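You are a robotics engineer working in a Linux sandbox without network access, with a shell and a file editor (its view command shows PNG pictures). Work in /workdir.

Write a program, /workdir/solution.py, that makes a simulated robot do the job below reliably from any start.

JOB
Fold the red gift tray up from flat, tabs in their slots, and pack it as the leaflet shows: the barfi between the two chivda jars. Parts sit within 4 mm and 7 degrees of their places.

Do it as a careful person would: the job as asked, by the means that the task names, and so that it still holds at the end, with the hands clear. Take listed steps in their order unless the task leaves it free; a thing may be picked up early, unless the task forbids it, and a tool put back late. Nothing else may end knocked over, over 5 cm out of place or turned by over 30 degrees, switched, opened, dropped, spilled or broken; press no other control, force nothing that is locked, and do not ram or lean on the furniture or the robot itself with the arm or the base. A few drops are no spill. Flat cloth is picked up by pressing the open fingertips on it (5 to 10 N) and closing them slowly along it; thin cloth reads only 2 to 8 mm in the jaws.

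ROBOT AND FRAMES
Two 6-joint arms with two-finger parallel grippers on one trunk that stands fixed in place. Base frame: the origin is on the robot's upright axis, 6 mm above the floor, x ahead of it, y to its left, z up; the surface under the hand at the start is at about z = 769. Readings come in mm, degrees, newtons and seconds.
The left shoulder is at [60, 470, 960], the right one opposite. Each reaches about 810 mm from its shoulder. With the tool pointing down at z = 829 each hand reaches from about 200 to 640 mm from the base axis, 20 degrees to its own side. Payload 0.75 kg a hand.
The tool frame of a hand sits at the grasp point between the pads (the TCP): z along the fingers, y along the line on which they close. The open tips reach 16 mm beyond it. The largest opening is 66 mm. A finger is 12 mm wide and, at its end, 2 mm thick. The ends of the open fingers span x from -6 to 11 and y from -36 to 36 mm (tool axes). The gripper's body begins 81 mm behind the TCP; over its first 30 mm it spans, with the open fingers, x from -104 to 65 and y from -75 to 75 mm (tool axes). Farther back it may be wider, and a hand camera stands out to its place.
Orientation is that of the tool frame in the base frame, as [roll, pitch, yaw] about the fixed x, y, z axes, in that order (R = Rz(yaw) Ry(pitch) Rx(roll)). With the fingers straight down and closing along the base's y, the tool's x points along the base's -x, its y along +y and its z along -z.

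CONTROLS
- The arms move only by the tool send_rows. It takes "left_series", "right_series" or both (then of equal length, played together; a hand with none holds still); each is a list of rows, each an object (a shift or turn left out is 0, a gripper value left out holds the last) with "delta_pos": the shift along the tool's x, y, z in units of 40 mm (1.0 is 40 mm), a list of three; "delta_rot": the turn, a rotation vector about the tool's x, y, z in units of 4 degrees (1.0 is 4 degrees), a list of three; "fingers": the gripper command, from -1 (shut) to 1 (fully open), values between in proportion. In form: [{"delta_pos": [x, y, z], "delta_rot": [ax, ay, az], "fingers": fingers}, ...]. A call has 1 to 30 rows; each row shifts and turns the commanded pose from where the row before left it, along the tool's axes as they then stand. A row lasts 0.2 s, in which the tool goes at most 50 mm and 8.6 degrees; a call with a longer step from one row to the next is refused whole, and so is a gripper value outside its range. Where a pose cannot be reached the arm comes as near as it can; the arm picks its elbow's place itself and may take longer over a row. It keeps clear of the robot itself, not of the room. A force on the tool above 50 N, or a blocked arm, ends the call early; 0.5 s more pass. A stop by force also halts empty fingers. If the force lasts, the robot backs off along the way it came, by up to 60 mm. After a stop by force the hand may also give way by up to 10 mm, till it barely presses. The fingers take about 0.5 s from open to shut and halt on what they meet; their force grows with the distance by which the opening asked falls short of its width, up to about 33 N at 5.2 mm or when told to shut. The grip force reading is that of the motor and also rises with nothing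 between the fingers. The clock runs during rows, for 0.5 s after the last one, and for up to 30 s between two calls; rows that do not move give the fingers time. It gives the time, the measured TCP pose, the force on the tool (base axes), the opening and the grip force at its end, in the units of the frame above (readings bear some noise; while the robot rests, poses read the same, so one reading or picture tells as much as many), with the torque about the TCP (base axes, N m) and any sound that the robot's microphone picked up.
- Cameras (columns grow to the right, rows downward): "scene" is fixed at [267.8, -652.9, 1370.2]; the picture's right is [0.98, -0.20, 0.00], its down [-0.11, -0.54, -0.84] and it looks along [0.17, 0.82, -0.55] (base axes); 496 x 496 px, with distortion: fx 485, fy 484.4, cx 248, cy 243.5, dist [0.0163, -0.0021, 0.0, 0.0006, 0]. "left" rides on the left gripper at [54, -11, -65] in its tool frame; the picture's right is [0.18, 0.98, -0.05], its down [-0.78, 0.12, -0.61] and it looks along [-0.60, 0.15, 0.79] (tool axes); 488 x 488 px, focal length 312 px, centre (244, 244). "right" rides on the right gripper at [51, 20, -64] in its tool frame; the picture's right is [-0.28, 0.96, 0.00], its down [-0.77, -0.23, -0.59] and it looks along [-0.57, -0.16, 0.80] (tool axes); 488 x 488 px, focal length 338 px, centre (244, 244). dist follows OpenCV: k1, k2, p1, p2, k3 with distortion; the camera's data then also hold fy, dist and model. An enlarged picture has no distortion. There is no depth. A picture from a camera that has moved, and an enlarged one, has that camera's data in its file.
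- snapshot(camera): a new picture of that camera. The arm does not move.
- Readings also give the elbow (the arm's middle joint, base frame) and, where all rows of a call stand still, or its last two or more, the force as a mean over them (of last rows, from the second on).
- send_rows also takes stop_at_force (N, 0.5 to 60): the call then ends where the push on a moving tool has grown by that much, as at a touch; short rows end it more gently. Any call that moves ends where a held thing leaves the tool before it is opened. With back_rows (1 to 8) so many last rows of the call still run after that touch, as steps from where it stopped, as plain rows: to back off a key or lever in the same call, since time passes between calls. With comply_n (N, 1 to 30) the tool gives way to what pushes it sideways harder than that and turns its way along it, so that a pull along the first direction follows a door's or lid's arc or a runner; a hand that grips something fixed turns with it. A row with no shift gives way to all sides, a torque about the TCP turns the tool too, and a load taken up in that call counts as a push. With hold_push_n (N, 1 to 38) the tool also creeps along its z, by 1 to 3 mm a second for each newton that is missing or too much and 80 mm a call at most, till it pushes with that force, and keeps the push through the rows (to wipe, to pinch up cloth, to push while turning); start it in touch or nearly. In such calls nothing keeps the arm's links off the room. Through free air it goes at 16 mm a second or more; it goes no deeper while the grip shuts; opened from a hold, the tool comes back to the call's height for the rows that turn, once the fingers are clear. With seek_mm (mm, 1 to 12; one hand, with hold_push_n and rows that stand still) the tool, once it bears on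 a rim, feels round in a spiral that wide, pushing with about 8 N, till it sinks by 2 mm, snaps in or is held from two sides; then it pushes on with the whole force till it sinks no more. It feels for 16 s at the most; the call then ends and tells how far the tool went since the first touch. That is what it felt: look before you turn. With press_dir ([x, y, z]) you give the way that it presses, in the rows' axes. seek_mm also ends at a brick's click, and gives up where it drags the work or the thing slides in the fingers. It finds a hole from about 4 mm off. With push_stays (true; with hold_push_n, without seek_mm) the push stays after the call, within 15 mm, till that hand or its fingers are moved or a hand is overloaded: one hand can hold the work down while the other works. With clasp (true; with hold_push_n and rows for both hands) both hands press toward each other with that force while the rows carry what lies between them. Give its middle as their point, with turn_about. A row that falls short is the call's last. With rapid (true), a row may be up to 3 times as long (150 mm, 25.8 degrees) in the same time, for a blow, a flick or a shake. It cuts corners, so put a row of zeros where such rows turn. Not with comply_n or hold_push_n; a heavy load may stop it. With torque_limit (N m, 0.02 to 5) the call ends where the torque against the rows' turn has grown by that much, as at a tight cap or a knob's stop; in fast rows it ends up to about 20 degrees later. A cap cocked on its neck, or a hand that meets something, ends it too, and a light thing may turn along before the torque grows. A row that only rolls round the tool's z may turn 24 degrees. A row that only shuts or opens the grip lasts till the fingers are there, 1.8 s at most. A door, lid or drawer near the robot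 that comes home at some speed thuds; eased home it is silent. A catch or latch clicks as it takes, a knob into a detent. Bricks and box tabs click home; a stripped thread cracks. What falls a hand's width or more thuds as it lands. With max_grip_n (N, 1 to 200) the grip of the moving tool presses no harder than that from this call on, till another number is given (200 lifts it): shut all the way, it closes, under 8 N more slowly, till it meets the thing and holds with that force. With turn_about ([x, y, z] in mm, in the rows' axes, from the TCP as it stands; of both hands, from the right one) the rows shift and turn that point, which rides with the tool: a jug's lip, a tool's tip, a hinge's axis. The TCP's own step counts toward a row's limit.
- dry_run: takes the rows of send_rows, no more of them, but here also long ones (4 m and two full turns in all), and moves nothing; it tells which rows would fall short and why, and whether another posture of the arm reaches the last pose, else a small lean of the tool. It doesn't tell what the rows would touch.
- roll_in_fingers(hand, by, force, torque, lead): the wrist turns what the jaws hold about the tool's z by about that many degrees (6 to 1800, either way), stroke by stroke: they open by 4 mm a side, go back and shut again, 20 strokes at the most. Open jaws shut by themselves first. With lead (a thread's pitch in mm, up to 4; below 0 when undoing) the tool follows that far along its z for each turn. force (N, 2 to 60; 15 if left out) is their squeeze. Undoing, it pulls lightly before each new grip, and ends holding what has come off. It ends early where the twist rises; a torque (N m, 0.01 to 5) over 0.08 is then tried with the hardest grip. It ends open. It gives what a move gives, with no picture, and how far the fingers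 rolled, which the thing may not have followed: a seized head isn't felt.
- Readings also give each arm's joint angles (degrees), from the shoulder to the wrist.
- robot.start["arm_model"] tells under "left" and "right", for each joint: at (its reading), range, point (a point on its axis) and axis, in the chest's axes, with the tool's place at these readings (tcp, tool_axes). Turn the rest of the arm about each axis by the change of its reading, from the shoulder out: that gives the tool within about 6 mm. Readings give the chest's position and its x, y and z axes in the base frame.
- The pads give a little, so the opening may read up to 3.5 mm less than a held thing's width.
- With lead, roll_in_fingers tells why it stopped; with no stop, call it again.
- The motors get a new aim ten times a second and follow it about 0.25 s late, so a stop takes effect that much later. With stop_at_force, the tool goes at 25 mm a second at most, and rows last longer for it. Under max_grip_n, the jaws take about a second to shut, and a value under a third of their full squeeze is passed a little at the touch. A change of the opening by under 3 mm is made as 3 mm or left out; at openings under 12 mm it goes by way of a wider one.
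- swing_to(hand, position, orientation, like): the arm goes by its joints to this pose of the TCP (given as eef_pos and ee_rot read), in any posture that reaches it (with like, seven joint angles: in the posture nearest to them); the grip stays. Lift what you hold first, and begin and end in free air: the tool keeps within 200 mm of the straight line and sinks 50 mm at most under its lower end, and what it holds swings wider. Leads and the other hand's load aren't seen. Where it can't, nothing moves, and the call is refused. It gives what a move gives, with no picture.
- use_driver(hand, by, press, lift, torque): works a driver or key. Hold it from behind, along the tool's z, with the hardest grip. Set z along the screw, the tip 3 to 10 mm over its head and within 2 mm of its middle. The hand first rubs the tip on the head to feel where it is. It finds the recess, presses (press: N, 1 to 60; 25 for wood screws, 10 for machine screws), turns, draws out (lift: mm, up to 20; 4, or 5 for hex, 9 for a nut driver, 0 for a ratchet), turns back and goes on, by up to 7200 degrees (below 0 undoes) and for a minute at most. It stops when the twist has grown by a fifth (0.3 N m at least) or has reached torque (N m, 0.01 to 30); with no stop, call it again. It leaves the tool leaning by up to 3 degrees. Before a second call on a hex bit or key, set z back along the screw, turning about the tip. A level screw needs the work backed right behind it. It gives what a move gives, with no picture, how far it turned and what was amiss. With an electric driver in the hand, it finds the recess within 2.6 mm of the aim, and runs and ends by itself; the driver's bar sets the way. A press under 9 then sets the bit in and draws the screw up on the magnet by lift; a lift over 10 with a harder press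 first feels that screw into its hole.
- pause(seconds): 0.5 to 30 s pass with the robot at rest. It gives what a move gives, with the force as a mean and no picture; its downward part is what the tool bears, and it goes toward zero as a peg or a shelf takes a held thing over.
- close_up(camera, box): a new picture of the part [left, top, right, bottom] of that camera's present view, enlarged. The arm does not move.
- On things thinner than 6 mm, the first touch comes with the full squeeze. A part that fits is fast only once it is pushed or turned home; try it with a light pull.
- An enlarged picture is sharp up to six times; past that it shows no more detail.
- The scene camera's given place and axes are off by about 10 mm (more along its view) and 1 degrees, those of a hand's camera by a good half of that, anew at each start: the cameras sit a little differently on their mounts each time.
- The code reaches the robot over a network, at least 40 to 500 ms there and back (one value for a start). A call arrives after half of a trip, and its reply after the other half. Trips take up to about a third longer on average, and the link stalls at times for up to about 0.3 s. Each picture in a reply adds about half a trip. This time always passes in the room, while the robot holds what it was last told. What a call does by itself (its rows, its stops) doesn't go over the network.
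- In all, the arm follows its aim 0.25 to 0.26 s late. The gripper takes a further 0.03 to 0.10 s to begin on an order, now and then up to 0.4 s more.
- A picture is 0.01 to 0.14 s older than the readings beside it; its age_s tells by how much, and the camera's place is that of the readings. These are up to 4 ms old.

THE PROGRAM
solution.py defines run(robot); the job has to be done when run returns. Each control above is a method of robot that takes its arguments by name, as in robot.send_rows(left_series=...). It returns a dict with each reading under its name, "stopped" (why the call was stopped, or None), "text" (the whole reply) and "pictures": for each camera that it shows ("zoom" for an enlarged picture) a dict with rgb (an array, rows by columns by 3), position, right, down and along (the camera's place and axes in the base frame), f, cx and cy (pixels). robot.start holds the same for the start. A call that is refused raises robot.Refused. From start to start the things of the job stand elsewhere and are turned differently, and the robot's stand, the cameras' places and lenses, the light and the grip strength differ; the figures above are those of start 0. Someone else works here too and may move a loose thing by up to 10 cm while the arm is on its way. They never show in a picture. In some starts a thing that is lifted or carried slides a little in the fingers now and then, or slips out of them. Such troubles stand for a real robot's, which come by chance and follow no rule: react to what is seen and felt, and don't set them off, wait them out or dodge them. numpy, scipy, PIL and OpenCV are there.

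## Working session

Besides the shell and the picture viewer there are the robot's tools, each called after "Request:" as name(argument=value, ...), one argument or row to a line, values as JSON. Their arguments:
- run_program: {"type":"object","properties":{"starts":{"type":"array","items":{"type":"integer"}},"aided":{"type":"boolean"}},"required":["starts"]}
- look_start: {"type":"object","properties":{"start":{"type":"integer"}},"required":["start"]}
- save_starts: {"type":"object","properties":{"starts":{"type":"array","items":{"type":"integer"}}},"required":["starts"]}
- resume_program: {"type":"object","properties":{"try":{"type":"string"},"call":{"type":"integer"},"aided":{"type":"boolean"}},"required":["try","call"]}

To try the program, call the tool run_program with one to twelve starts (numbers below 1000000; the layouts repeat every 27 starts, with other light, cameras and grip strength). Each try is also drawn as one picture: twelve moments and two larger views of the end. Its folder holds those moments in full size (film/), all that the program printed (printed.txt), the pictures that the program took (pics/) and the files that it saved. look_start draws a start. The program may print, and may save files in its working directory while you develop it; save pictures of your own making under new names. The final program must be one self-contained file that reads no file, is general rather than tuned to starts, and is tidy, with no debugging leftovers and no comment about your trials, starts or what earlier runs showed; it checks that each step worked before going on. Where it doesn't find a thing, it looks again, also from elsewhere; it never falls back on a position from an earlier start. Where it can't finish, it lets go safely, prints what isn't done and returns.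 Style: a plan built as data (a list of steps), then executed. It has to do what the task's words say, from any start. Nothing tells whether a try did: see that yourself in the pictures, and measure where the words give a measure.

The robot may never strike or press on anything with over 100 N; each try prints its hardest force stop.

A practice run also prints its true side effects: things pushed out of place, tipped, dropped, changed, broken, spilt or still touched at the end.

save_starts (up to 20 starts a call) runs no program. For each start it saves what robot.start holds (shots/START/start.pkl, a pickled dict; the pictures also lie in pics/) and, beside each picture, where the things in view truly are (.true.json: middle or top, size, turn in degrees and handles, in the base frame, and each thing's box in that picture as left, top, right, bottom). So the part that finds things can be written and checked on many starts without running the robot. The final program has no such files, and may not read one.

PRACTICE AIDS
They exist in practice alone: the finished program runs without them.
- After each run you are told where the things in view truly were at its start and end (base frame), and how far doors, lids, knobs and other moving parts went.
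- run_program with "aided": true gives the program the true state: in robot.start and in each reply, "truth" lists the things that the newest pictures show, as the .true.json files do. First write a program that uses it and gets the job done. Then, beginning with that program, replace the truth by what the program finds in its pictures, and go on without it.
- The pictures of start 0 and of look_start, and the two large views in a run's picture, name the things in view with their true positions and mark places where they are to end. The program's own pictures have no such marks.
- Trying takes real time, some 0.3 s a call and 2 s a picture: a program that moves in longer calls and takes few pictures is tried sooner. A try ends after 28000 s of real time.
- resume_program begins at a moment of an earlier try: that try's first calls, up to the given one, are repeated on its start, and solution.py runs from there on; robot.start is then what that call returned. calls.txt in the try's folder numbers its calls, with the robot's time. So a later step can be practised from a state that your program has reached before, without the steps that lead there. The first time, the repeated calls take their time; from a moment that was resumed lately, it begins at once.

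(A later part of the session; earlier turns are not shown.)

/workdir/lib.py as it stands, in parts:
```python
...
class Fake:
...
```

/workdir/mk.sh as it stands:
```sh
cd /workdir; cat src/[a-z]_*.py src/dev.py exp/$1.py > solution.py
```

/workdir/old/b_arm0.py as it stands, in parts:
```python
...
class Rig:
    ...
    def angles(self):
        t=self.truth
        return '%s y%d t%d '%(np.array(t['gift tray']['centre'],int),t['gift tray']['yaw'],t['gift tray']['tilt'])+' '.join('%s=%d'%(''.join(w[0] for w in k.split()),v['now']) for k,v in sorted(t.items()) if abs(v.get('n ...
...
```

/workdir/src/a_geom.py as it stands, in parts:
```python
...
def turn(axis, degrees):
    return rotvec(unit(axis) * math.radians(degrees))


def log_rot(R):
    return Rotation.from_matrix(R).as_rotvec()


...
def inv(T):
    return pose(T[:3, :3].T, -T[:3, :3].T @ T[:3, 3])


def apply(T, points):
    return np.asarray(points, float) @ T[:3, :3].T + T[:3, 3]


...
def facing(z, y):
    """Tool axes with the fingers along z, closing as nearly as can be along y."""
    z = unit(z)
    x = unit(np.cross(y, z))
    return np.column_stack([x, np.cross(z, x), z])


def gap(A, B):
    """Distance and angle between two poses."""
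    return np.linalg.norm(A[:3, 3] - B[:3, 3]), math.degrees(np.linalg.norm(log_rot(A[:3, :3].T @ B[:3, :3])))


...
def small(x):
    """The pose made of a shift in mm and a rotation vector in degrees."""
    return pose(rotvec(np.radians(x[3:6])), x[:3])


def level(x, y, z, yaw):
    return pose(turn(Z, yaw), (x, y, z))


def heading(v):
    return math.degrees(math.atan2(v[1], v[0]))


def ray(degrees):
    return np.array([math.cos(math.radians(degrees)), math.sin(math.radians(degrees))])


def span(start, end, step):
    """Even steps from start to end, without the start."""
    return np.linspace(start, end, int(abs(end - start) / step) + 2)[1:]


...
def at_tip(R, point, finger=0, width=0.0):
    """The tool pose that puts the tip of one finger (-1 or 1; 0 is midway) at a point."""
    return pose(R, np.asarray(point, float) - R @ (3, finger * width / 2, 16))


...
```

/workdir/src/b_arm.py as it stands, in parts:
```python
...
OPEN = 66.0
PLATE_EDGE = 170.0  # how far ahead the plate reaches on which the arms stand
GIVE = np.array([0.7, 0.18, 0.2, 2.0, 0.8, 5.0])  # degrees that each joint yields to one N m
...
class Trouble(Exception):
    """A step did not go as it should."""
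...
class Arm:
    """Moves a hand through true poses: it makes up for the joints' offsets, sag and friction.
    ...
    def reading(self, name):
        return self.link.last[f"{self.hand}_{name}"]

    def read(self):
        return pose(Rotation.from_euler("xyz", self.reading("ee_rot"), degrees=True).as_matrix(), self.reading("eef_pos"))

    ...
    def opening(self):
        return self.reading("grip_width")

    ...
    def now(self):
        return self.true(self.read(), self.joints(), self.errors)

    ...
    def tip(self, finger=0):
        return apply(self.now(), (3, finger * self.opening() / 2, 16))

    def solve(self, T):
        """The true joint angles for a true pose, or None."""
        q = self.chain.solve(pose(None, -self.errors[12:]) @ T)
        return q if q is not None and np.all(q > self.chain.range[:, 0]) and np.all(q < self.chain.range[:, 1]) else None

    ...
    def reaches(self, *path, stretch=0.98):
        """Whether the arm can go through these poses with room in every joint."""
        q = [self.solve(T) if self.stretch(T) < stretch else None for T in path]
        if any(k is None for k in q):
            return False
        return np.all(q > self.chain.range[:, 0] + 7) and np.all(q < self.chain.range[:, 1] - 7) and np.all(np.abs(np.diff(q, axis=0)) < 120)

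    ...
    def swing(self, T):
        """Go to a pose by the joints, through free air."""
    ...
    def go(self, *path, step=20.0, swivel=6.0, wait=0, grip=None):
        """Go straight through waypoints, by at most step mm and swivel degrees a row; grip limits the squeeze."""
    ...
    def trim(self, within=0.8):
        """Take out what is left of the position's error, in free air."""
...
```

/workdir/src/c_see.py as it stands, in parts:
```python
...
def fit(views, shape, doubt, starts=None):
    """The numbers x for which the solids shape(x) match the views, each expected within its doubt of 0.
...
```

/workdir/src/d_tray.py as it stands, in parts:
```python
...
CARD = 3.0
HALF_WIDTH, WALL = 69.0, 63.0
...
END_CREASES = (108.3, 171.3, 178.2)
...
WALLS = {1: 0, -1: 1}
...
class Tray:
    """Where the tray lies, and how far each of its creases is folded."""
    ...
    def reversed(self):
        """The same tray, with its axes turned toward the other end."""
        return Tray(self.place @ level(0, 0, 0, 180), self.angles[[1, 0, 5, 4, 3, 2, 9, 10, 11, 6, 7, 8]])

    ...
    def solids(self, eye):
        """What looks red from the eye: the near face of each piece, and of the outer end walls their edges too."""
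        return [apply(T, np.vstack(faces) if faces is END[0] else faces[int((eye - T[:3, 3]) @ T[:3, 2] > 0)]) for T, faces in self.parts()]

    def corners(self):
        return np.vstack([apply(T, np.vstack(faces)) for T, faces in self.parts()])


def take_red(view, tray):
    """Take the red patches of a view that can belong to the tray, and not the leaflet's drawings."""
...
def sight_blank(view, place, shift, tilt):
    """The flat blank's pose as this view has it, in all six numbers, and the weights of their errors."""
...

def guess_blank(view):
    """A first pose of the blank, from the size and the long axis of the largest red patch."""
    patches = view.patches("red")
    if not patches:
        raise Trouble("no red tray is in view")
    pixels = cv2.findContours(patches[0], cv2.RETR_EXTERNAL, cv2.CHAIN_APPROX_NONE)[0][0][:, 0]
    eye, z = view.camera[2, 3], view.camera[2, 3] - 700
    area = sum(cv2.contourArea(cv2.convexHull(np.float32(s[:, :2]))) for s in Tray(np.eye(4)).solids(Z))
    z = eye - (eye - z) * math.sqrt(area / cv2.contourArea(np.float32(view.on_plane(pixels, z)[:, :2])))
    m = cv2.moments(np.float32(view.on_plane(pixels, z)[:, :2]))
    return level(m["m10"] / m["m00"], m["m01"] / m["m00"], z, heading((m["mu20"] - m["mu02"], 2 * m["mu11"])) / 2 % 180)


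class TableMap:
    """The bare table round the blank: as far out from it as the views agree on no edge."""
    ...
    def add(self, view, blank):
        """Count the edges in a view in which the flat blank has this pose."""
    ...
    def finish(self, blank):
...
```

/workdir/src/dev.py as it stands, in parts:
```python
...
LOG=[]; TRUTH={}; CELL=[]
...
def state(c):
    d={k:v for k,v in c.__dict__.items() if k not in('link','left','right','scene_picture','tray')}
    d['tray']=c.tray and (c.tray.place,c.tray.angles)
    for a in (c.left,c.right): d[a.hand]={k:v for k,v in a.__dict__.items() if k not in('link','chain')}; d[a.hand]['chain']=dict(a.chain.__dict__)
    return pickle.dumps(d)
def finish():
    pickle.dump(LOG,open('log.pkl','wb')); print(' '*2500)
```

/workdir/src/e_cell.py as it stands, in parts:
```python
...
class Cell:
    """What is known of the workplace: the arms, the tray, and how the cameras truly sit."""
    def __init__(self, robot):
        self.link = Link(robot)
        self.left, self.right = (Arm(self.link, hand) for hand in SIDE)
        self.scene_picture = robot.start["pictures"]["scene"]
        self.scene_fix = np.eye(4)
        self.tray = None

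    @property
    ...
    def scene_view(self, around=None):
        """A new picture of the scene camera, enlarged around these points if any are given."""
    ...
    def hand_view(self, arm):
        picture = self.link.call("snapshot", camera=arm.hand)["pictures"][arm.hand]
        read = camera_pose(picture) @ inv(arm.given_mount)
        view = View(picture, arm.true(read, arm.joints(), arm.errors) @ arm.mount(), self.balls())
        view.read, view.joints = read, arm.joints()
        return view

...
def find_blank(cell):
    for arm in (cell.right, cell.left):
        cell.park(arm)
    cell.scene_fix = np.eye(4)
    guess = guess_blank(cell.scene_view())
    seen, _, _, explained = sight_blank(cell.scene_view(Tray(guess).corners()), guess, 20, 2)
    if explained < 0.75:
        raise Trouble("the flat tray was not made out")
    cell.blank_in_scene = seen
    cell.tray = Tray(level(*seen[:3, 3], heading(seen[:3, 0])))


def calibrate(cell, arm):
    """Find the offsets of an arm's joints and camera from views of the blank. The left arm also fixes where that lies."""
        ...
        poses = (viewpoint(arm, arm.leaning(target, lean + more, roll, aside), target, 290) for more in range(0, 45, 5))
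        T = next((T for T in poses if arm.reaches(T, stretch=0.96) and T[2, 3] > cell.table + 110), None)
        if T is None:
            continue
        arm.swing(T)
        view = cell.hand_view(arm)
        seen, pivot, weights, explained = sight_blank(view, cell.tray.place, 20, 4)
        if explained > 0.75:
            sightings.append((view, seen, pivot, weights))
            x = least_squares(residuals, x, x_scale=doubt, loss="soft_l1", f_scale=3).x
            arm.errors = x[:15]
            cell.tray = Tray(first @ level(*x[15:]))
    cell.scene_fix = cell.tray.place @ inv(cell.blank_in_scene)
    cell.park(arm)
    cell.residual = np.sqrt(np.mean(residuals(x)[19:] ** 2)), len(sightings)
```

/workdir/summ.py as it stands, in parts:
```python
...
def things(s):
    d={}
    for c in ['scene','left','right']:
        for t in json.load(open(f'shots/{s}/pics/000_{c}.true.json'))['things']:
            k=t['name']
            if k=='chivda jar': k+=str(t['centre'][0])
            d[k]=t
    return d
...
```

```bash
cd /workdir && for r in 023 024 025; do echo "== $r"; sed 's/  */ /g' runs/${r}_start11/printed.txt | cut -c1-200 | head -36; done; ls runs/023_start11 runs/023_start11/pics
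```

```text
== 023
ear t338 tips [-71.4 -43.2 42.2] [-71.4 -43.2 42.2] err [ 0.6 -1.8 -0.8] F [-7. -5. 1.] w 0.0 0.1 | [396 112 753] y-86 t0 bw=83 fw=78 lbe=64 lfe=145 liw=7 lwt=-1 rfe=-9
free t344 tips [ -71.4 -110.8 47.7] [ -71.4 -110.8 47.7] err [-1.4 -0.9 -0.3] F [1. 1. 4.] w 0.0 0.1 | [396 112 753] y-86 t0 bw=83 fw=78 lbe=64 lfe=76 liw=7 lwt=-1 rfe=-9
nudge t346 tips [-71. -75.8 49.6] [-71. -75.8 49.6] err [-0.9 -2.9 1.6] F [ -6. -10. 7.] w 0.0 0.0 | [398 111 753] y-87 t0 bw=83 fw=92 lbe=64 lfe=76 liw=7 lwt=-1 rfe=-19
up t349 tips [-70.9 -99.7 109.7] [-70.9 -99.7 109.7] err [-0.8 0.3 -0.3] F [-0. 1. -5.] w 0.0 0.0 | [398 111 753] y-87 t0 bw=83 fw=85 lbe=64 lfe=76 liw=7 lwt=-1 rfe=-10
ear t359 tips [-73. 43.1 43.6] [-73. 43.1 43.6] err [-1.1 1.9 0.6] F [-7. -7. 2.] w 0.0 0.1 | [398 111 753] y-87 t0 bw=83 fw=85 lbe=146 lfe=76 liw=7 lwt=-1 rfe=-10
free t365 tips [-69. 110.2 47.8] [-69. 110.2 47.8] err [ 0.8 0.2 -0.1] F [ 1. -0. 4.] w 0.0 0.0 | [398 111 753] y-87 t0 bw=81 fw=85 lbe=76 lfe=76 liw=7 lwt=-1 rfe=-10
nudge t367 tips [-69.6 75.2 48.9] [-69.6 75.2 48.9] err [0.3 2.2 0.9] F [ 7. 13. -4.] w 0.0 0.0 | [395 112 754] y-86 t0 bw=92 fw=85 lbe=76 lfe=76 liw=7 lwt=-1 rfe=-10
up t370 tips [-70.8 99.9 110.9] [-70.8 99.9 110.9] err [-0.9 -0. 0.9] F [ 2. 1. -5.] w 0.0 0.1 | [395 112 754] y-86 t0 bw=83 fw=85 lbe=76 lfe=76 liw=7 lwt=-1 rfe=-10
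in t379 tips [-236.9 0. 1.5] [-236.9 0. 1.5] err [-4.9 -0.2 -0.3] F [-4. -1. 5.] w 0.0 0.0 | [395 111 754] y-86 t0 bw=83 fw=85 lbe=76 lfe=76 liw=7 lwt=-1 rfe=-10
h3 t383 tips [-221.2 0.9 38.8] [-221.2 0.9 38.8] err [-6.2 0.6 0.5] F [-7. 5. -4.] w 0.0 0.0 | [395 111 753] y-86 t0 bw=83 fw=85 lbe=76 lfe=76 liw=30 lwt=12 rfe=-10
h1 50 t387 tips [-131.9 4.4 114.3] [-164.2 4.6 75.7] err [-2.5 4.2 1.1] F [-3. -0. -4.] w 50.4 0.0 | [395 111 754] y-86 t0 bw=78 fw=80 lbe=82 lfe=76 liw=25 low=64 lwt=9 rfe=-10
(78, 140) t390 tips [-83.6 4. 103.3] [-120.6 3.9 49.9] err [-2.3 3.8 -0.5] F [-5. -5. 5.] w 65.0 0.0 | [395 111 754] y-86 t0 bw=78 fw=80 lbe=91 lfe=76 liw=26 low=90 lwt=11 rfe=-10
(84, 160) t392 tips [-67.8 4.7 89.6] [-118.6 5. 49.3] err [-3.8 4.7 0.2] F [-4. -0. -5.] w 64.8 0.1 | [395 111 753] y-86 t0 bw=78 fw=80 lbe=105 lfe=107 liw=31 low=93 lwt=27 rfe=-10
(86, 180) t395 tips [-61.4 5.4 71.5] [-116.2 5.2 49.7] err [-3.6 5.1 0.2] F [-6. -4. 3.] w 59.0 0.9 | [395 111 753] y-86 t0 bw=78 fw=79 lbe=97 lfe=98 liw=32 low=91 lwt=53 rfe=-10
(87, 200) t397 tips [-60.7 5.2 54.3] [-116. 4.5 47.4] err [-3.2 4.8 1.1] F [-6. -3. 6.] w 55.7 0.0 | [395 111 753] y-86 t0 bw=78 fw=79 lbe=96 lfe=97 liw=62 low=91 lwt=48 rfe=-10
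(89, 218) t399 tips [-63.9 4.6 39.3] [-110.5 4.2 40.5] err [-0.5 4.3 1. ] F [-5. -3. 3.] w 46.6 0.7 | [395 111 753] y-86 t0 bw=79 fw=79 lbe=92 lfe=92 liw=82 low=90 lwt=45 rfe=-10
squeeze t404 tips [-90.5 5.4 37.4] [-108.7 5.2 37.4] err [-6.9 5.2 8.1] F [-9. -5. 25.] w 18.2 24.0 | [395 111 753] y-86 t0 bw=81 fw=81 lbe=89 lfe=89 liw=115 low=89 lwt=45 rfe=-10
ease t405 tips [-87.8 0.9 27.6] [-110.2 0.8 27.5] err [ 1.8 0.8 -1.8] F [ 9. 7. -0.] w 22.4 2.3 | [394 111 753] y-86 t0 bw=82 fw=82 lbe=89 lfe=89 liw=113 low=89 lwt=46 rfe=-10
squeeze t409 tips [-100.8 1. 25.1] [-108.8 1. 25. ] err [-0.1 0.9 7.5] F [-1. -2. 25.] w 8.0 32.1 | [394 111 753] y-86 t0 bw=83 fw=83 lbe=90 lfe=90 liw=121 low=90 lwt=58 rfe=-10
open t411 tips [-85.6 -0.7 15.4] [-125.7 -0.9 15.3] err [-0.9 -0.8 -2.3] F [1. 1. 3.] w 40.1 0.4 | [394 111 753] y-86 t0 bw=83 fw=83 lbe=89 lfe=89 liw=113 low=89 lwt=49 rfe=-10
up t413 tips [-85.4 0.9 139.4] [-125.4 0.8 139.4] err [-0.6 0.9 1.8] F [ 1. 0. -5.] w 40.0 0.1 | [394 111 753] y-86 t0 bw=82 fw=83 lbe=81 lfe=81 liw=70 low=51 lwt=31 rfe=-10
 
== 024
soft t411 tips [-101.9 1.6 25.5] [-110.2 1.6 25.5] err [-0.6 1.5 0.5] F [-4. -2. 3.] w 8.3 14.0 | [394 111 753] y-86 t0 bw=83 fw=83 lbe=90 lfe=90 liw=120 low=90 lwt=59 rfe=-10
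slide t412 tips [-101.5 1.4 24.8] [-109.9 1.3 24.8] err [-0.2 1.3 2.8] F [-3. -4. 15.] w 8.4 14.5 | [394 111 753] y-86 t0 bw=83 fw=83 lbe=90 lfe=90 liw=119 low=90 lwt=59 rfe=-10
slide t415 tips [-101.1 1.7 23. ] [-109.7 1.7 22.9] err [0.1 1.6 5. ] F [-3. -3. 27.] w 8.6 13.8 | [394 111 753] y-86 t0 bw=83 fw=83 lbe=90 lfe=90 liw=118 low=90 lwt=60 rfe=-10
slide t417 tips [-101.4 2.2 16.4] [-110.3 2.2 16.4] err [-0.5 2.1 2.4] F [-2. -2. 26.] w 8.9 13.0 | [394 111 753] y-86 t0 bw=83 fw=83 lbe=89 lfe=89 liw=117 low=90 lwt=61 rfe=-10
slide t419 tips [-101.5 2.2 10.3] [-110.4 2.1 10.2] err [-0.5 2. 0.3] F [ 0. 1. 27.] w 8.9 12.8 | [394 111 753] y-86 t0 bw=83 fw=83 lbe=89 lfe=89 liw=116 low=90 lwt=63 rfe=-10
hard t421 tips [-101.5 1.4 9.5] [-109.7 1.4 9.5] err [-0.2 1.3 -0.7] F [-3. -1. 6.] w 8.2 33.5 | [394 111 753] y-86 t0 bw=83 fw=83 lbe=89 lfe=89 liw=116 low=90 lwt=63 rfe=-10
tilt t423 tips [-101.9 1.6 8.8] [-110.5 1.5 9.6] err [-0.7 1.5 -0.7] F [-7. -4. 5.] w 8.6 32.4 | [394 111 753] y-86 t0 bw=83 fw=83 lbe=90 lfe=90 liw=111 low=90 lwt=68 rfe=-10
tilt t424 tips [-101. 3.8 12.1] [-111.1 3.7 13.7] err [-0.8 3.7 3.4] F [-11. -7. 11.] w 10.3 32.7 | [395 111 755] y-86 t1 bw=83 fw=83 lbe=90 lfe=90 liw=106 low=90 lwt=73 rfe=-10 row=1
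EXTRA {'heard': 'click, click'}
tilt t426 tips [-100.6 5.3 11.6] [-115.1 5.2 15.3] err [-2.7 5.2 4.3] F [-13. -8. 13.] w 14.9 32.9 | [396 111 756] y-87 t1 bw=84 fw=84 lbe=90 lfe=90 liw=100 low=90 lwt=79 rfe=-10 row=1
tilt t428 tips [-100.2 6.4 9.4] [-119.7 6.2 16.2] err [-4.9 6.3 4. ] F [-13. -8. 12.] w 20.6 33.0 | [397 110 756] y-87 t1 bw=84 fw=84 lbe=90 lfe=90 liw=100 low=90 lwt=80 rfe=-10 row=1
 
== 025
back t431 tips [-101.8 1.2 10.7] [-110. 1.2 10.7] err [-0.4 1.1 -1.2] F [ 9. 7. -2.] w 8.2 33.2 | [397 110 755] y-87 t1 bw=84 fw=84 lbe=89 lfe=89 liw=120 low=90 lwt=59 row=1
open t433 tips [-85.6 1. 14.8] [-125.9 0.8 14.7] err [-0.8 0.8 -0.2] F [ 5. 4. -6.] w 40.3 0.6 | [397 110 756] y-87 t1 bw=84 fw=84 lbe=89 lfe=89 liw=105 low=89 lwt=59 row=1
up t435 tips [-102.5 -0. 98.6] [-102.5 -0. 98.6] err [-0.5 0. -1.4] F [-5. -5. -0.] w 0.0 24.8 | [397 110 753] y-87 t0 bw=82 fw=84 lbe=81 lfe=82 liw=70 low=51 lwt=44 rfe=-10
over t437 tips [-101.9 -0.4 69.7] [-101.9 -0.4 69.7] err [ 0.1 -0.4 -0.2] F [1. 1. 7.] w 0.0 25.1 | [397 110 753] y-87 t0 bw=82 fw=84 lbe=82 lfe=82 liw=71 low=51 lwt=44 rfe=-10
press t439 tips [-99. -0.2 69.3] [-99. -0.2 69.3] err [ 2.8 -0.4 2.3] F [ 1. 1. 13.] w 0.0 24.1 | [397 110 753] y-87 t0 bw=83 fw=84 lbe=86 lfe=83 liw=71 low=53 lwt=44 rfe=-10
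press t440 tips [-98.1 -0.4 68.7] [-98.1 -0.4 68.7] err [ 3.7 -0.4 1.7] F [-3. -3. 18.] w 0.0 24.6 | [397 110 753] y-87 t0 bw=83 fw=84 lbe=87 lfe=83 liw=74 low=54 lwt=42 rfe=-10
press t442 tips [-98.5 -0.8 67.6] [-98.5 -0.8 67.6] err [ 3.3 -0.8 0.6] F [ 3. 2. 20.] w 0.0 24.8 | [397 110 753] y-87 t0 bw=84 fw=84 lbe=87 lfe=84 liw=75 low=54 lwt=41 rfe=-10
press t444 tips [-98.2 -0.4 67.1] [-98.2 -0.4 67.1] err [ 3.6 -0.5 0.1] F [ 4. 4. 26.] w 0.0 24.6 | [397 110 753] y-87 t0 bw=84 fw=85 lbe=88 lfe=84 liw=78 low=55 lwt=39 rfe=-10
up t445 tips [-100.2 -1.3 129.6] [-100.2 -1.3 129.6] err [ 1.8 -1.2 -0.4] F [ 1. 1. -4.] w 0.0 24.6 | [396 111 753] y-87 t0 bw=82 fw=85 lbe=81 lfe=83 liw=70 low=50 lwt=39 rfe=-10
 
runs/023_start11:
calls.txt
film
film.png
log.pkl
pics
printed.txt
solution.py

runs/023_start11/pics:
202_scene.json
202_scene.png
207_scene.json
207_scene.png
212_scene.json
212_scene.png
217_scene.json
217_scene.png
222_scene.json
222_scene.png
228_scene.json
228_scene.png
231_scene.json
231_scene.png
233_scene.json
233_scene.png
235_scene.json
235_scene.png
237_scene.json
237_scene.png
239_scene.json
239_scene.png
240_zoom.json
240_zoom.png
241_scene.json
241_scene.png
245_zoom.json
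245_zoom.png
246_scene.json
246_scene.png
249_zoom.json
249_zoom.png
250_left.json
250_left.png
```

```bash
cd /workdir && python3 - <<'E'
import re
s=open('src/b_arm.py').read()
s=s.replace("PLATE_EDGE = 170.0","PLATE_EDGE = 200.0")
open('src/b_arm.py','w').write(s)

s=open('src/d_tray.py').read()
s=s.replace('''def guess_blank(view):''','''def sight_tray(view, guesses, shift=8.0):
    """The tray as this view has it, found from the best of some guesses, and the share of its border that is explained."""
    first = guesses[0]
    take_red(view, first)

    def moved(x):
        return Tray(first.place @ small(x), first.angles + x[6:])

    starts = [np.r_[D[:3, 3], np.degrees(log_rot(D[:3, :3])), g.angles - first.angles] for g in guesses for D in [inv(first.place) @ g.place]]
    doubt = [shift, shift, 1.5, 0.5, 0.5, shift / 2] + [12] * 6 + [8, 2, 8] * 2
    x, explained, _ = fit([view], lambda x: moved(x).solids(view.camera[:3, 3]), doubt, starts)
    seen = moved(x)
    return Tray(level(*seen.place[:2, 3], first.place[2, 3], heading(seen.place[:3, 0])), seen.angles), explained


def guess_blank(view):''')
open('src/d_tray.py','w').write(s)

s=open('src/e_cell.py').read()
s=s.replace('''        self.tray = None
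''','''        self.tray, self.map = None, TableMap()
''')
s=s.replace('''    seen, _, _, explained = sight_blank(cell.scene_view(Tray(guess).corners()), guess, 20, 2)
''','''    seen, _, _, explained = sight_blank(cell.scene_view(Tray(guess).corners()), guess, 20, 2)
''').replace('''    guess = guess_blank(cell.scene_view())
''','''    whole = cell.scene_view()
    guess = guess_blank(whole)
''').replace('''    cell.blank_in_scene = seen
''','''    cell.map.add(whole, seen)
    cell.blank_in_scene = seen
''').replace('''            sightings.append((view, seen, pivot, weights))
''','''            sightings.append((view, seen, pivot, weights))
            cell.map.add(view, seen)
''')
s+='''

def look(cell, arm, *others):
    """Bring the tray up to date from where a hand is. It is expected as it is known, or else as one of the others."""
    tray, explained = sight_tray(cell.hand_view(arm), (cell.tray,) + others)
    cell.explained = explained
    if explained < 0.6:
        raise Trouble("the tray is not as expected")
    cell.tray = tray


def approach(cell, arm, hover):
    """Bring a hand to the pose hover(tray), and see from there that the tray has stayed."""
    for _ in range(3):
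        if max(gap(arm.aim, hover(cell.tray))) < 12 and cell.looked is arm.aim:
            return
        arm.swing(hover(cell.tray))
        look(cell, arm)
        cell.looked = arm.aim
'''
s=s.replace("self.tray, self.map = None, TableMap()","self.tray, self.map, self.looked = None, TableMap(), None")
open('src/e_cell.py','w').write(s)
s=open('src/dev.py').read()
s=s.replace("'scene_picture','tray')}","'scene_picture','tray','map')}")
s=s.replace("pickle.dump(LOG,open('log.pkl','wb'));","pickle.dump(LOG,open('log.pkl','wb')); pickle.dump({k:v for k,v in CELL[0].map.__dict__.items() if k!='grid'},open('map.pkl','wb'));")
s+='''
NAMES=['front wall','back wall','left front ear','left back ear','right front ear','right back ear']+[a+b for a in('left ','right ') for b in('outer wall','wall top','inner wall')]
def true_tray(truth,like):
    t=truth['gift tray']; T=Tray(level(*t['centre'][:2],t['centre'][2]-1.5,t['yaw']+180),[truth.get(n,{}).get('now',0) for n in NAMES])
    return T if T.place[:3,0]@like.place[:3,0]>0 else T.reversed()
def I(a): return ' '.join('%d'%round(x) for x in a)
def F1(a): return ' '.join('%.1f'%x for x in a)
def tell(c,tag=''):
    s='#%d t%.0f %s at %s | %s | ex %.2f'%(c.link.n,c.link.last['time_s'],tag,I([*c.tray.place[:2,3],heading(c.tray.place[:3,0])]),I(c.tray.angles),getattr(c,'explained',0))
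    if 'gift tray' in TRUTH:
        T=true_tray(TRUTH,c.tray)
        if not hasattr(c,'W'): c.W=c.tray.place@inv(T.place)
        D=inv(c.W@T.place)@c.tray.place; s+=' || err %s | %s'%(F1([*D[:3,3],heading(D[:3,0])]),I(T.angles))
    print(s)
def show(c,a,tag=''):
    W=inv(c.tray.place)
    print('   #%d'%c.link.n,a.hand[0],tag,'tips',F1(apply(W,a.tip(-1))),'/',F1(apply(W,a.tip(1))),'err',F1(W[:3,:3]@(a.now()-a.aim)[:3,3]),'F',I(W[:3,:3]@a.reading('force')),'w',a.opening(),a.reading('finger_force'))
_look=look
def look(c,a,*o):
    try: _look(c,a,*o)
    finally: tell(c,'look '+a.hand[0])
_go=Arm.go; VERB=[1]
def _shown(a,*p,**k):
    try: return _go(a,*p,**k)
    finally:
        import sys
        f=sys._getframe(1)
        if VERB[0]: show(CELL[0],a,f.f_code.co_name)
Arm.go=_shown
'''
open('src/dev.py','w').write(s)
E
cat > src/f_fold.py <<'E'


# ---------------------------------------------------------------- folding

HOVER = 130.0  # height of the fingertips between two pieces of work


class Plane:
    """Waypoints in an upright plane of the tray, with the jaws closing in that plane.

    A place in it is (outward, height); flip picks one of the two ways round that the hand can be."""

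    def __init__(self, tray, x, y, outward, flip=1):
        self.frame, self.flip = tray.place @ level(x, y, 0, outward - 90), flip

    def pose(self, tip, lean=0.0, width=0.0):
        """The inner finger's tip is at tip, and the hand leans inward by lean."""
        return self.frame @ at_tip(turn(X, lean) @ facing(-Z, self.flip * Y), (0, *tip), -self.flip, width)

    def __call__(self, tip, lean=0.0, width=0.0, press=0.0, squeeze=0.0):
        return self.pose(tip, lean, width), max(0.0, width - squeeze), -press * Z


def easier_flip(arm, poses):
    """The way round in which the hand goes through poses(flip) with the least roll of its wrist; None if in neither."""
    rolls = {flip: max(abs(arm.solve(T)[5]) for T in poses(flip)) for flip in (1, -1) if arm.reaches(*poses(flip))}
    return min(rolls, key=rolls.get, default=None)


def springs_back_to(peak):
    return max(0.6 * (peak - 14), peak - 62)


def pinch_stroke(length, rest, most):
    """How a flap that rests at an angle is bent further by one hand, which leans by no more than most.

    One fingertip pins the card down inside the crease. The other finger takes the flap's edge along as the hand leans
    over, and once the flap lies along that finger, its tip squeezes the flap down.
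    Gives how far inside the pin is, and rows of (the flap's angle, lean, opening) for the edge and for the tip."""
    out, up = length * ray(rest)
    inside = float(np.clip(OPEN - 2 + 0.08 * up - out, 1, 40))
    most = min(most, np.interp(inside, (10, 21, 40), (55, 50, 35)))
    by_edge = []
    for angle in np.arange(rest, 150, 4.0):
        edge = length * ray(angle) + (inside, -2)
        across = math.sqrt(max(1.0, edge @ edge - up * up))
        lean = heading(edge) - heading((across, up))
        if by_edge and (lean > most or angle - lean > 85):
            break
        by_edge.append((angle, lean, across - 0.17 * up - 2))
    angle, lean, _ = by_edge[-1]
    if angle - lean < 65:
        return inside, by_edge, []
    last = np.interp(inside, (12, 21, 40), (135, 143, 153))
    by_tip = [(a, np.interp(a, (angle, last - 12), (lean, most))) for a in span(angle, last, 4)]
    return inside, by_edge, [(a, k, (1.5 + ray(a) @ (1.5 + 2 * ray(k)[1], inside)) / ray(a - k)[1]) for a, k in by_tip]


def pinch_poses(plane, most):
    return [plane.pose((0, HOVER), 0, OPEN)] + [plane.pose((-inside, CARD), lean, width) for inside, lean, width in
                                                ((0, -2, OPEN), (10, most / 2, 60), (10, most, 50), (22, most - 5, 18))]


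def pinch_up(cell, crease, index, length, most):
    """Bend a flap further with one stroke of the left hand. Its crease is given as x, y and the outward direction."""
    arm = cell.left
    flip = easier_flip(arm, lambda flip: pinch_poses(Plane(cell.tray, *crease, flip), most))
    if flip is None:
        raise Trouble("the crease is out of reach")
    approach(cell, arm, lambda tray: Plane(tray, *crease, flip).pose((0, HOVER), 0, OPEN))
    before, at = cell.tray, Plane(cell.tray, *crease, flip)
    rest = max(0.0, before.angles[index])
    inside, by_edge, by_tip = pinch_stroke(length, rest, most)
    pin, clear = (-inside, CARD), min(-1.5, (length * ray(rest)[0] - OPEN) / 2)
    expected = max(rest, springs_back_to((by_edge + by_tip)[-1][0]))

    arm.go(at((clear, length * ray(rest)[1] + 14), -2, OPEN), grip=7)
    arm.trim()
    arm.go(at((clear, 12), -2, OPEN), at((-inside, 7), -2, OPEN), at(pin, -2, OPEN), at(pin, -2, OPEN, 24), step=6)
    arm.go(at(pin, *by_edge[0][1:], 24, 7), wait=3)
    arm.go(*[at(pin, lean, width, 24, 8) for _, lean, width in by_edge])
    if by_tip:
        arm.go(*[at(pin, lean, width, 28, 1.5) for _, lean, width in by_tip], wait=1, grip=25)
    back = [row for row in (by_edge + by_tip)[::-2] if row[0] > expected - 6]
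    lean = back[-1][1]
    arm.go(*[at(pin, lean, width, 24, 3 * (angle - lean < 40)) for angle, lean, width in back], grip=7)
    arm.go(at(pin, lean, OPEN, 24), step=4, wait=1)
    arm.go(at((-inside, 8), lean, OPEN), at((0, 25), lean, OPEN), at((0, 80), lean, OPEN), at((0, HOVER), 0, OPEN))
    cell.tray = Tray(before.place, np.where(np.arange(12) == index, expected, before.angles))
    look(cell, arm, before)
    cell.looked = arm.aim


def wall_crease(side):
    return 25, side * HALF_WIDTH, side * 90


INNER_CREASE = END_CREASES[2], 0, 0
E
cat > exp/e2.py <<'E'
def run(robot):
    c=Cell(robot); CELL.append(c)
    try:
        find_blank(c)
        for a in (c.left,c.right):
            calibrate(c,a); print(a.hand,a.errors,c.residual)
        c.map.finish(c.tray.place); tell(c,'cal')
        for side,goal in ((1,55),(-1,83),(1,83)):
            for k in range(5):
                if c.tray.angles[WALLS[side]]>goal: break
                print('PASS',side); pinch_up(c,wall_crease(side),WALLS[side],WALL,55)
        pinch_up(c,INNER_CREASE,8,61,55)
    except Exception as e:
        import traceback; print(traceback.format_exc())
    finish()
E
sh mk.sh e2; cat > t7.py <<'E'
from lib import *
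for r in (0,12,25,35,44,55,62,75,85):
    i,e,t=pinch_stroke(63,r,55); print(r,round(i,1),np.array(e[0]),np.array(e[-1]),np.array(t[:1]),np.array(t[-1:]))
for n in range(27):
    c=Cell(Fake(n)); t=things(n)['gift tray']; tr=Tray(level(*t['centre'][:2],t['centre'][2]-1.5,t['yaw']+180))
    print(n,t['centre'],round(t['yaw']+180),[easier_flip(c.left,lambda f:pinch_poses(Plane(tr,*cr,f),55)) for cr in (wall_crease(1),wall_crease(-1),INNER_CREASE)])
E
python3 t7.py
```

```text
0 1.0 [ 0.   -1.79 62.03] [56.   54.2  59.93] [] []
12 3.4 [12.   -1.77 60.45] [68.   52.32 56.94] [] []
25 9.0 [25.   -1.74 58.82] [85.   51.33 49.99] [] []
35 15.3 [35.   -1.73 57.69] [103.    51.45  39.  ] [] []
44 22.2 [44.   -1.71 56.78] [128.    49.06  15.67] [[131.91  49.07  16.12]] [[143.62  49.07  12.27]]
55 32.0 [55.   -1.7  55.85] [99.   16.28 27.36] [[102.83  18.81  32.39]] [[148.79  41.32  16.42]]
62 38.9 [62.   -1.69 55.38] [90.    7.23 34.78] [[93.9   9.44 40.35]] [[152.41  35.89  19.15]]
75 40.0 [75.   -2.07 41.79] [83.   -0.39 34.92] [[86.89  1.98 41.69]] [[153.    35.    19.59]]
85 40.0 [85.   -2.6  30.02] [85.   -2.6  30.02] [[88.78 -0.06 41.53]] [[153.    35.    19.59]]
0 [483.0, 211.0, 771.0] 120 [-1, 1, 1]
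1 [449.0, 283.0, 783.0] 79 [-1, 1, 1]
2 [487.0, 83.0, 810.0] 70 [None, None, 1]
3 [374.0, 204.0, 729.0] 99 [-1, 1, 1]
4 [508.0, 225.0, 785.0] 75 [None, None, 1]
5 [470.0, 201.0, 740.0] 54 [None, None, 1]
6 [396.0, 333.0, 751.0] 94 [-1, 1, 1]
7 [423.0, 322.0, 777.0] 91 [-1, 1, 1]
8 [477.0, 176.0, 801.0] 90 [None, None, 1]
9 [536.0, 257.0, 791.0] 90 [None, None, 1]
10 [350.0, 280.0, 736.0] 95 [-1, 1, 1]
11 [406.0, 153.0, 753.0] 87 [-1, 1, 1]
12 [523.0, 208.0, 794.0] 108 [None, None, 1]
13 [478.0, 247.0, 732.0] 77 [None, 1, 1]
14 [508.0, 221.0, 774.0] 103 [None, None, 1]
15 [485.0, 193.0, 757.0] 94 [None, None, 1]
16 [325.0, 264.0, 731.0] 93 [-1, 1, 1]
17 [482.0, 194.0, 753.0] 89 [None, None, 1]
18 [434.0, 182.0, 745.0] 87 [None, 1, 1]
19 [464.0, 315.0, 800.0] 127 [-1, 1, 1]
20 [437.0, 271.0, 776.0] 119 [-1, 1, 1]
21 [555.0, 262.0, 796.0] 88 [None, None, 1]
22 [453.0, 68.0, 782.0] 93 [None, None, 1]
23 [421.0, 216.0, 733.0] 109 [-1, 1, 1]
24 [484.0, 192.0, 745.0] 91 [None, None, 1]
25 [400.0, 222.0, 720.0] 106 [-1, 1, 1]
26 [456.0, 303.0, 767.0] 109 [-1, 1, 1]
```

```bash
cd /workdir && python3 - <<'E'
s=open('src/f_fold.py').read()
s=s.replace('''        if by_edge and (lean > most or angle - lean > 85):
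            break
        by_edge.append((angle, lean, across - 0.17 * up - 2))
''','''        if by_edge and (lean > most or angle - lean > 80):
            break
        by_edge.append((angle, lean, max(across - 0.08 * up - 2, tip_gap(angle, lean) if angle - lean > 60 else 0)))
''').replace('''    by_edge = []
''','''
    def tip_gap(angle, lean):
        return (1.5 + ray(angle) @ (1.5 + 2 * ray(lean)[1], inside)) / ray(angle - lean)[1]

    by_edge = []
''').replace("[(a, k, (1.5 + ray(a) @ (1.5 + 2 * ray(k)[1], inside)) / ray(a - k)[1]) for a, k in by_tip]","[(a, k, tip_gap(a, k)) for a, k in by_tip]").replace("np.arange(rest, 150, 4.0)","np.arange(rest, 150, 3.0)")
open('src/f_fold.py','w').write(s)
E
python3 t7.py | head -9; sh mk.sh e2
```

```text
0 1.0 [ 0.   -1.79 62.03] [54.   52.17 60.  ] [] []
12 3.4 [12.   -1.77 61.63] [69.   53.31 58.05] [] []
25 9.0 [25.   -1.74 61.22] [88.   54.12 51.85] [] []
35 15.3 [35.   -1.73 60.94] [104.    52.29  41.91] [] []
44 22.2 [44.   -1.71 60.72] [128.    49.06  19.61] [[131.91  49.07  16.12]] [[143.62  49.07  12.27]]
55 32.0 [55.  -1.7 60.5] [94.   15.03 36.31] [[97.91 17.44 33.36]] [[148.79  41.32  16.42]]
62 38.9 [62.   -1.69 60.38] [86.    6.42 43.35] [[89.91  8.54 40.84]] [[152.41  35.89  19.15]]
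75 40.0 [75.   -2.07 47.27] [78.   -1.35 44.82] [[81.95  0.93 41.83]] [[153.    35.    19.59]]
85 40.0 [85.   -2.6  41.51] [85.   -2.6  41.51] [[88.78 -0.06 41.53]] [[153.    35.    19.59]]
```

Request:
run_program(
  starts=[0,7,3],
  aided=true,
)

```text
start 0: the program ran to its end; ended at 293 s after 144 calls; force stops 0; side effects: none; picture: runs/030_start0/film.png
truly, at the start (base frame, mm): gift tray middle [483.0, 211.0, 771.0], turned -60.0 degrees; barfi pack middle [573.0, -141.0, 796.0], turned 17.0 degrees; chivda jar middle [385.0, -188.0, 805.0], turned 149.0 degrees; chivda jar middle [486.0, -158.0, 805.0], turned -61.0 degrees; gift tray front wall middle [396.0, 161.0, 771.0], turned to 0.0 degrees (shut 90.0, open 0.0); gift tray right front ear middle [465.0, 44.0, 771.0], turned to 0.0 degrees (shut 90.0, open 0.0); gift tray left front ear middle [329.0, 280.0, 771.0], turned to 0.0 degrees (shut 90.0, open 0.0); gift tray right outer wall middle [553.0, 90.0, 771.0], turned to 0.0 degrees (shut 90.0, open 0.0); gift tray left outer wall middle [413.0, 332.0, 771.0], turned to 0.0 degrees (shut 90.0, open 0.0); gift tray right wall top middle [570.0, 59.0, 771.0], turned to 0.0 degrees (shut 90.0, open 0.0); gift tray left wall top middle [396.0, 363.0, 771.0], turned to 0.0 degrees (shut 90.0, open 0.0); gift tray right inner wall middle [587.0, 29.0, 771.0], turned to 0.0 degrees (shut 90.0, open 0.0); gift tray back wall middle [570.0, 261.0, 771.0], turned to 0.0 degrees (shut 90.0, open 0.0); gift tray left inner wall middle [379.0, 392.0, 771.0], turned to 0.0 degrees (shut 90.0, open 0.0); snack board middle [477.0, -167.0, 774.0], turned -65.0 degrees; gift tray right back ear middle [637.0, 142.0, 771.0],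 turned to 0.0 degrees (shut 90.0, open 0.0)
truly, at the end (base frame, mm): gift tray middle [481.0, 217.0, 771.0], turned -57.0 degrees; barfi pack middle [573.0, -141.0, 796.0], turned 17.0 degrees; chivda jar middle [385.0, -188.0, 805.0], turned 149.0 degrees; chivda jar middle [486.0, -158.0, 805.0], turned -61.0 degrees; gift tray front wall middle [418.0, 177.0, 802.0], turned to 80.3 degrees (shut 90.0, open 0.0); gift tray left front ear middle [343.0, 290.0, 800.0], turned to -3.8 degrees (shut 90.0, open 0.0); gift tray right front ear middle [491.0, 62.0, 800.0], turned to -3.8 degrees (shut 90.0, open 0.0); gift tray left outer wall middle [404.0, 335.0, 771.0], turned to 0.1 degrees (shut 90.0, open 0.0); gift tray right outer wall middle [557.0, 100.0, 771.0], turned to 0.0 degrees (shut 90.0, open 0.0); gift tray left wall top middle [385.0, 364.0, 771.0], turned to 0.0 degrees (shut 90.0, open 0.0); gift tray back wall middle [565.0, 272.0, 771.0], turned to 0.1 degrees (shut 90.0, open 0.0); gift tray right wall top middle [576.0, 71.0, 771.0], turned to -0.0 degrees (shut 90.0, open 0.0); gift tray left inner wall middle [367.0, 393.0, 771.0], turned to 0.0 degrees (shut 90.0, open 0.0); gift tray left back ear middle [490.0, 386.0, 771.0], turned to 0.0 degrees (shut 90.0, open 0.0); gift tray right inner wall middle [595.0, 42.0, 771.0], turned to -0.0 degrees (shut 90.0, open 0.0); gift tray right back ear middle [638.0, 158.0, 771.0], turned to 0.0 degrees (shut 90.0, open 0.0)
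truly, parts that move: gift tray front wall turns from 90 (shut) to 0 (open) degrees: 0 at the start, 0 to 143.1 on the way, 80.3 at the end; gift tray right front ear turns from 90 (shut) to 0 (open) degrees: 0 at the start, -17.6 to 0 on the way, -3.8 at the end; gift tray left front ear turns from 90 (shut) to 0 (open) degrees: 0 at the start, -17.6 to 0 on the way, -3.8 at the end; gift tray right outer wall turns from 90 (shut) to 0 (open) degrees: 0 at the start, 0 to 0.1 on the way, 0 at the end; gift tray left outer wall turns from 90 (shut) to 0 (open) degrees: 0 at the start, 0 to 0.1 on the way, 0.1 at the end; gift tray right wall top turns from 90 (shut) to 0 (open) degrees: 0 at the start, 0 to 0 on the way, -0 at the end; gift tray left wall top turns from 90 (shut) to 0 (open) degrees: 0 at the start, 0 to 0 on the way, 0 at the end; gift tray right inner wall turns from 90 (shut) to 0 (open) degrees: 0 at the start, 0 to 0 on the way, -0 at the end

start 7: the program ran to its end; ended at 81 s after 43 calls; force stops 0; side effects: gift is still touched; picture: runs/030_start7/film.png
truly, at the start (base frame, mm): gift tray middle [423.0, 322.0, 777.0], turned -89.0 degrees; barfi pack middle [606.0, -58.0, 802.0], turned 19.0 degrees; chivda jar middle [440.0, 0.0, 811.0], turned 123.0 degrees; chivda jar middle [505.0, -27.0, 811.0], turned 100.0 degrees; gift tray right front ear middle [327.0, 184.0, 777.0], turned to 0.0 degrees (shut 90.0, open 0.0); gift tray right outer wall middle [426.0, 182.0, 777.0], turned to 0.0 degrees (shut 90.0, open 0.0); gift tray right wall top middle [427.0, 147.0, 777.0], turned to 0.0 degrees (shut 90.0, open 0.0); gift tray front wall middle [322.0, 320.0, 777.0], turned to 0.0 degrees (shut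 90.0, open 0.0); gift tray right inner wall middle [428.0, 113.0, 777.0], turned to 0.0 degrees (shut 90.0, open 0.0); gift tray right back ear middle [525.0, 188.0, 777.0], turned to 0.0 degrees (shut 90.0, open 0.0); gift tray back wall middle [524.0, 324.0, 777.0], turned to 0.0 degrees (shut 90.0, open 0.0); gift tray left front ear middle [321.0, 456.0, 777.0], turned to 0.0 degrees (shut 90.0, open 0.0); gift tray left outer wall middle [420.0, 462.0, 777.0], turned to 0.0 degrees (shut 90.0, open 0.0); snack board middle [518.0, -19.0, 781.0], turned -98.0 degrees; gift tray left wall top middle [419.0, 497.0, 777.0], turned to 0.0 degrees (shut 90.0, open 0.0); gift tray left back ear middle [519.0, 460.0, 777.0], turned to 0.0 degrees (shut 90.0, open 0.0)
truly, at the end (base frame, mm): gift tray middle [404.0, 320.0, 950.0], turned -89.0 degrees; barfi pack middle [606.0, -58.0, 802.0], turned 19.0 degrees; chivda jar middle [440.0, 0.0, 811.0], turned 123.0 degrees; gift tray front wall middle [324.0, 318.0, 892.0], turned to 23.4 degrees (shut 90.0, open 0.0); gift tray left front ear middle [323.0, 454.0, 892.0], turned to 0.0 degrees (shut 90.0, open 0.0); gift tray left outer wall middle [402.0, 460.0, 949.0], turned to 0.6 degrees (shut 90.0, open 0.0); gift tray right front ear middle [327.0, 182.0, 893.0], turned to 0.0 degrees (shut 90.0, open 0.0); gift tray left wall top middle [401.0, 495.0, 949.0], turned to -0.0 degrees (shut 90.0, open 0.0); gift tray right outer wall middle [406.0, 180.0, 951.0], turned to 0.4 degrees (shut 90.0, open 0.0); gift tray back wall middle [477.0, 321.0, 1019.0], turned to 0.0 degrees (shut 90.0, open 0.0); gift tray left inner wall middle [400.0, 529.0, 949.0], turned to -0.0 degrees (shut 90.0, open 0.0); gift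 tray left back ear middle [474.0, 457.0, 1017.0], turned to 0.0 degrees (shut 90.0, open 0.0); gift tray right wall top middle [406.0, 145.0, 951.0], turned to -0.0 degrees (shut 90.0, open 0.0); gift tray right back ear middle [479.0, 185.0, 1019.0], turned to 0.0 degrees (shut 90.0, open 0.0); gift tray right inner wall middle [407.0, 111.0, 952.0], turned to -0.0 degrees (shut 90.0, open 0.0); gift tray leaflet middle [741.0, 393.0, 917.0], turned -96.0 degrees
truly, parts that move: gift tray right front ear turns from 90 (shut) to 0 (open) degrees: 0 at the start, 0 to 0 on the way, 0 at the end; gift tray right outer wall turns from 90 (shut) to 0 (open) degrees: 0 at the start, 0 to 2.3 on the way, 0.4 at the end; gift tray right wall top turns from 90 (shut) to 0 (open) degrees: 0 at the start, 0 to 0 on the way, -0 at the end; gift tray front wall turns from 90 (shut) to 0 (open) degrees: 0 at the start, 0 to 52.3 on the way, 23.4 at the end; gift tray right inner wall turns from 90 (shut) to 0 (open) degrees: 0 at the start, 0 to 0 on the way, -0 at the end; gift tray right back ear turns from 90 (shut) to 0 (open) degrees: 0 at the start, 0 to 0 on the way, 0 at the end; gift tray back wall turns from 90 (shut) to 0 (open) degrees: 0 at the start, 0 to 0 on the way, 0 at the end; gift tray left front ear turns from 90 (shut) to 0 (open) degrees: 0 at the start, 0 to 0 on the way, 0 at the end

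start 3: the program ran to its end; ended at 287 s after 142 calls; force stops 0; side effects: none; picture: runs/030_start3/film.png
truly, at the start (base frame, mm): gift tray middle [374.0, 204.0, 729.0], turned -81.0 degrees; barfi pack middle [502.0, -153.0, 754.0], turned -178.0 degrees; chivda jar middle [320.0, -140.0, 764.0], turned 36.0 degrees; chivda jar middle [393.0, -166.0, 764.0], turned -110.0 degrees; gift tray right outer wall middle [397.0, 66.0, 729.0], turned to 0.0 degrees (shut 90.0, open 0.0); gift tray back wall middle [474.0, 220.0, 729.0], turned to 0.0 degrees (shut 90.0, open 0.0); gift tray front wall middle [275.0, 187.0, 729.0], turned to 0.0 degrees (shut 90.0, open 0.0); gift tray right back ear middle [494.0, 86.0, 729.0], turned to 0.0 degrees (shut 90.0, open 0.0); gift tray right wall top middle [403.0, 31.0, 729.0], turned to 0.0 degrees (shut 90.0, open 0.0); gift tray right front ear middle [299.0, 53.0, 729.0], turned to 0.0 degrees (shut 90.0, open 0.0); snack board middle [395.0, -151.0, 733.0], turned -95.0 degrees; gift tray right inner wall middle [408.0, -3.0, 729.0], turned to 0.0 degrees (shut 90.0, open 0.0); gift tray left outer wall middle [352.0, 342.0, 729.0], turned to 0.0 degrees (shut 90.0, open 0.0); gift tray left back ear middle [450.0, 354.0, 729.0], turned to 0.0 degrees (shut 90.0, open 0.0); gift tray left front ear middle [254.0, 322.0, 729.0], turned to 0.0 degrees (shut 90.0, open 0.0); gift tray left wall top middle [346.0, 376.0, 729.0], turned to 0.0 degrees (shut 90.0, open 0.0)
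truly, at the end (base frame, mm): gift tray middle [372.0, 204.0, 730.0], turned -79.0 degrees; barfi pack middle [502.0, -153.0, 754.0], turned -178.0 degrees; chivda jar middle [393.0, -166.0, 764.0], turned -110.0 degrees; gift tray left inner wall middle [333.0, 408.0, 738.0], turned to 18.0 degrees (shut 90.0, open 0.0); gift tray left wall top middle [339.0, 376.0, 729.0], turned to -1.3 degrees (shut 90.0, open 0.0); gift tray left front ear middle [269.0, 322.0, 759.0], turned to -4.3 degrees (shut 90.0, open 0.0); gift tray left outer wall middle [346.0, 341.0, 730.0], turned to -0.3 degrees (shut 90.0, open 0.0); gift tray left back ear middle [444.0, 356.0, 730.0], turned to 0.3 degrees (shut 90.0, open 0.0); gift tray front wall middle [297.0, 189.0, 760.0], turned to 75.4 degrees (shut 90.0, open 0.0); gift tray back wall middle [471.0, 223.0, 730.0], turned to 0.3 degrees (shut 90.0, open 0.0); gift tray leaflet middle [658.0, 283.0, 851.0], turned -95.0 degrees; gift tray right front ear middle [320.0, 55.0, 758.0], turned to -4.3 degrees (shut 90.0, open 0.0); gift tray right outer wall middle [399.0, 66.0, 729.0], turned to 0.3 degrees (shut 90.0, open 0.0); gift tray right back ear middle [495.0, 89.0, 730.0], turned to 0.2 degrees (shut 90.0, open 0.0); snack board middle [395.0, -151.0, 733.0], turned -95.0 degrees; gift tray right wall top middle [405.0, 32.0, 730.0], turned to -0.0 degrees (shut 90.0, open 0.0)
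truly, parts that move: gift tray right outer wall turns from 90 (shut) to 0 (open) degrees: 0 at the start, 0 to 0.4 on the way, 0.3 at the end; gift tray back wall turns from 90 (shut) to 0 (open) degrees: 0 at the start, 0 to 1.4 on the way, 0.3 at the end; gift tray front wall turns from 90 (shut) to 0 (open) degrees: 0 at the start, 0 to 142.7 on the way, 75.4 at the end; gift tray right back ear turns from 90 (shut) to 0 (open) degrees: 0 at the start, 0 to 0.2 on the way, 0.2 at the end; gift tray right wall top turns from 90 (shut) to 0 (open) degrees: 0 at the start, 0 to 0 on the way, -0 at the end; gift tray right front ear turns from 90 (shut) to 0 (open) degrees: 0 at the start, -16.1 to 0 on the way, -4.3 at the end; gift tray right inner wall turns from 90 (shut) to 0 (open) degrees: 0 at the start, 0 to 0 on the way, -0 at the end; gift tray left outer wall turns from 90 (shut) to 0 (open) degrees: 0 at the start, -1.7 to 0.1 on the way, -0.3 at the end
```

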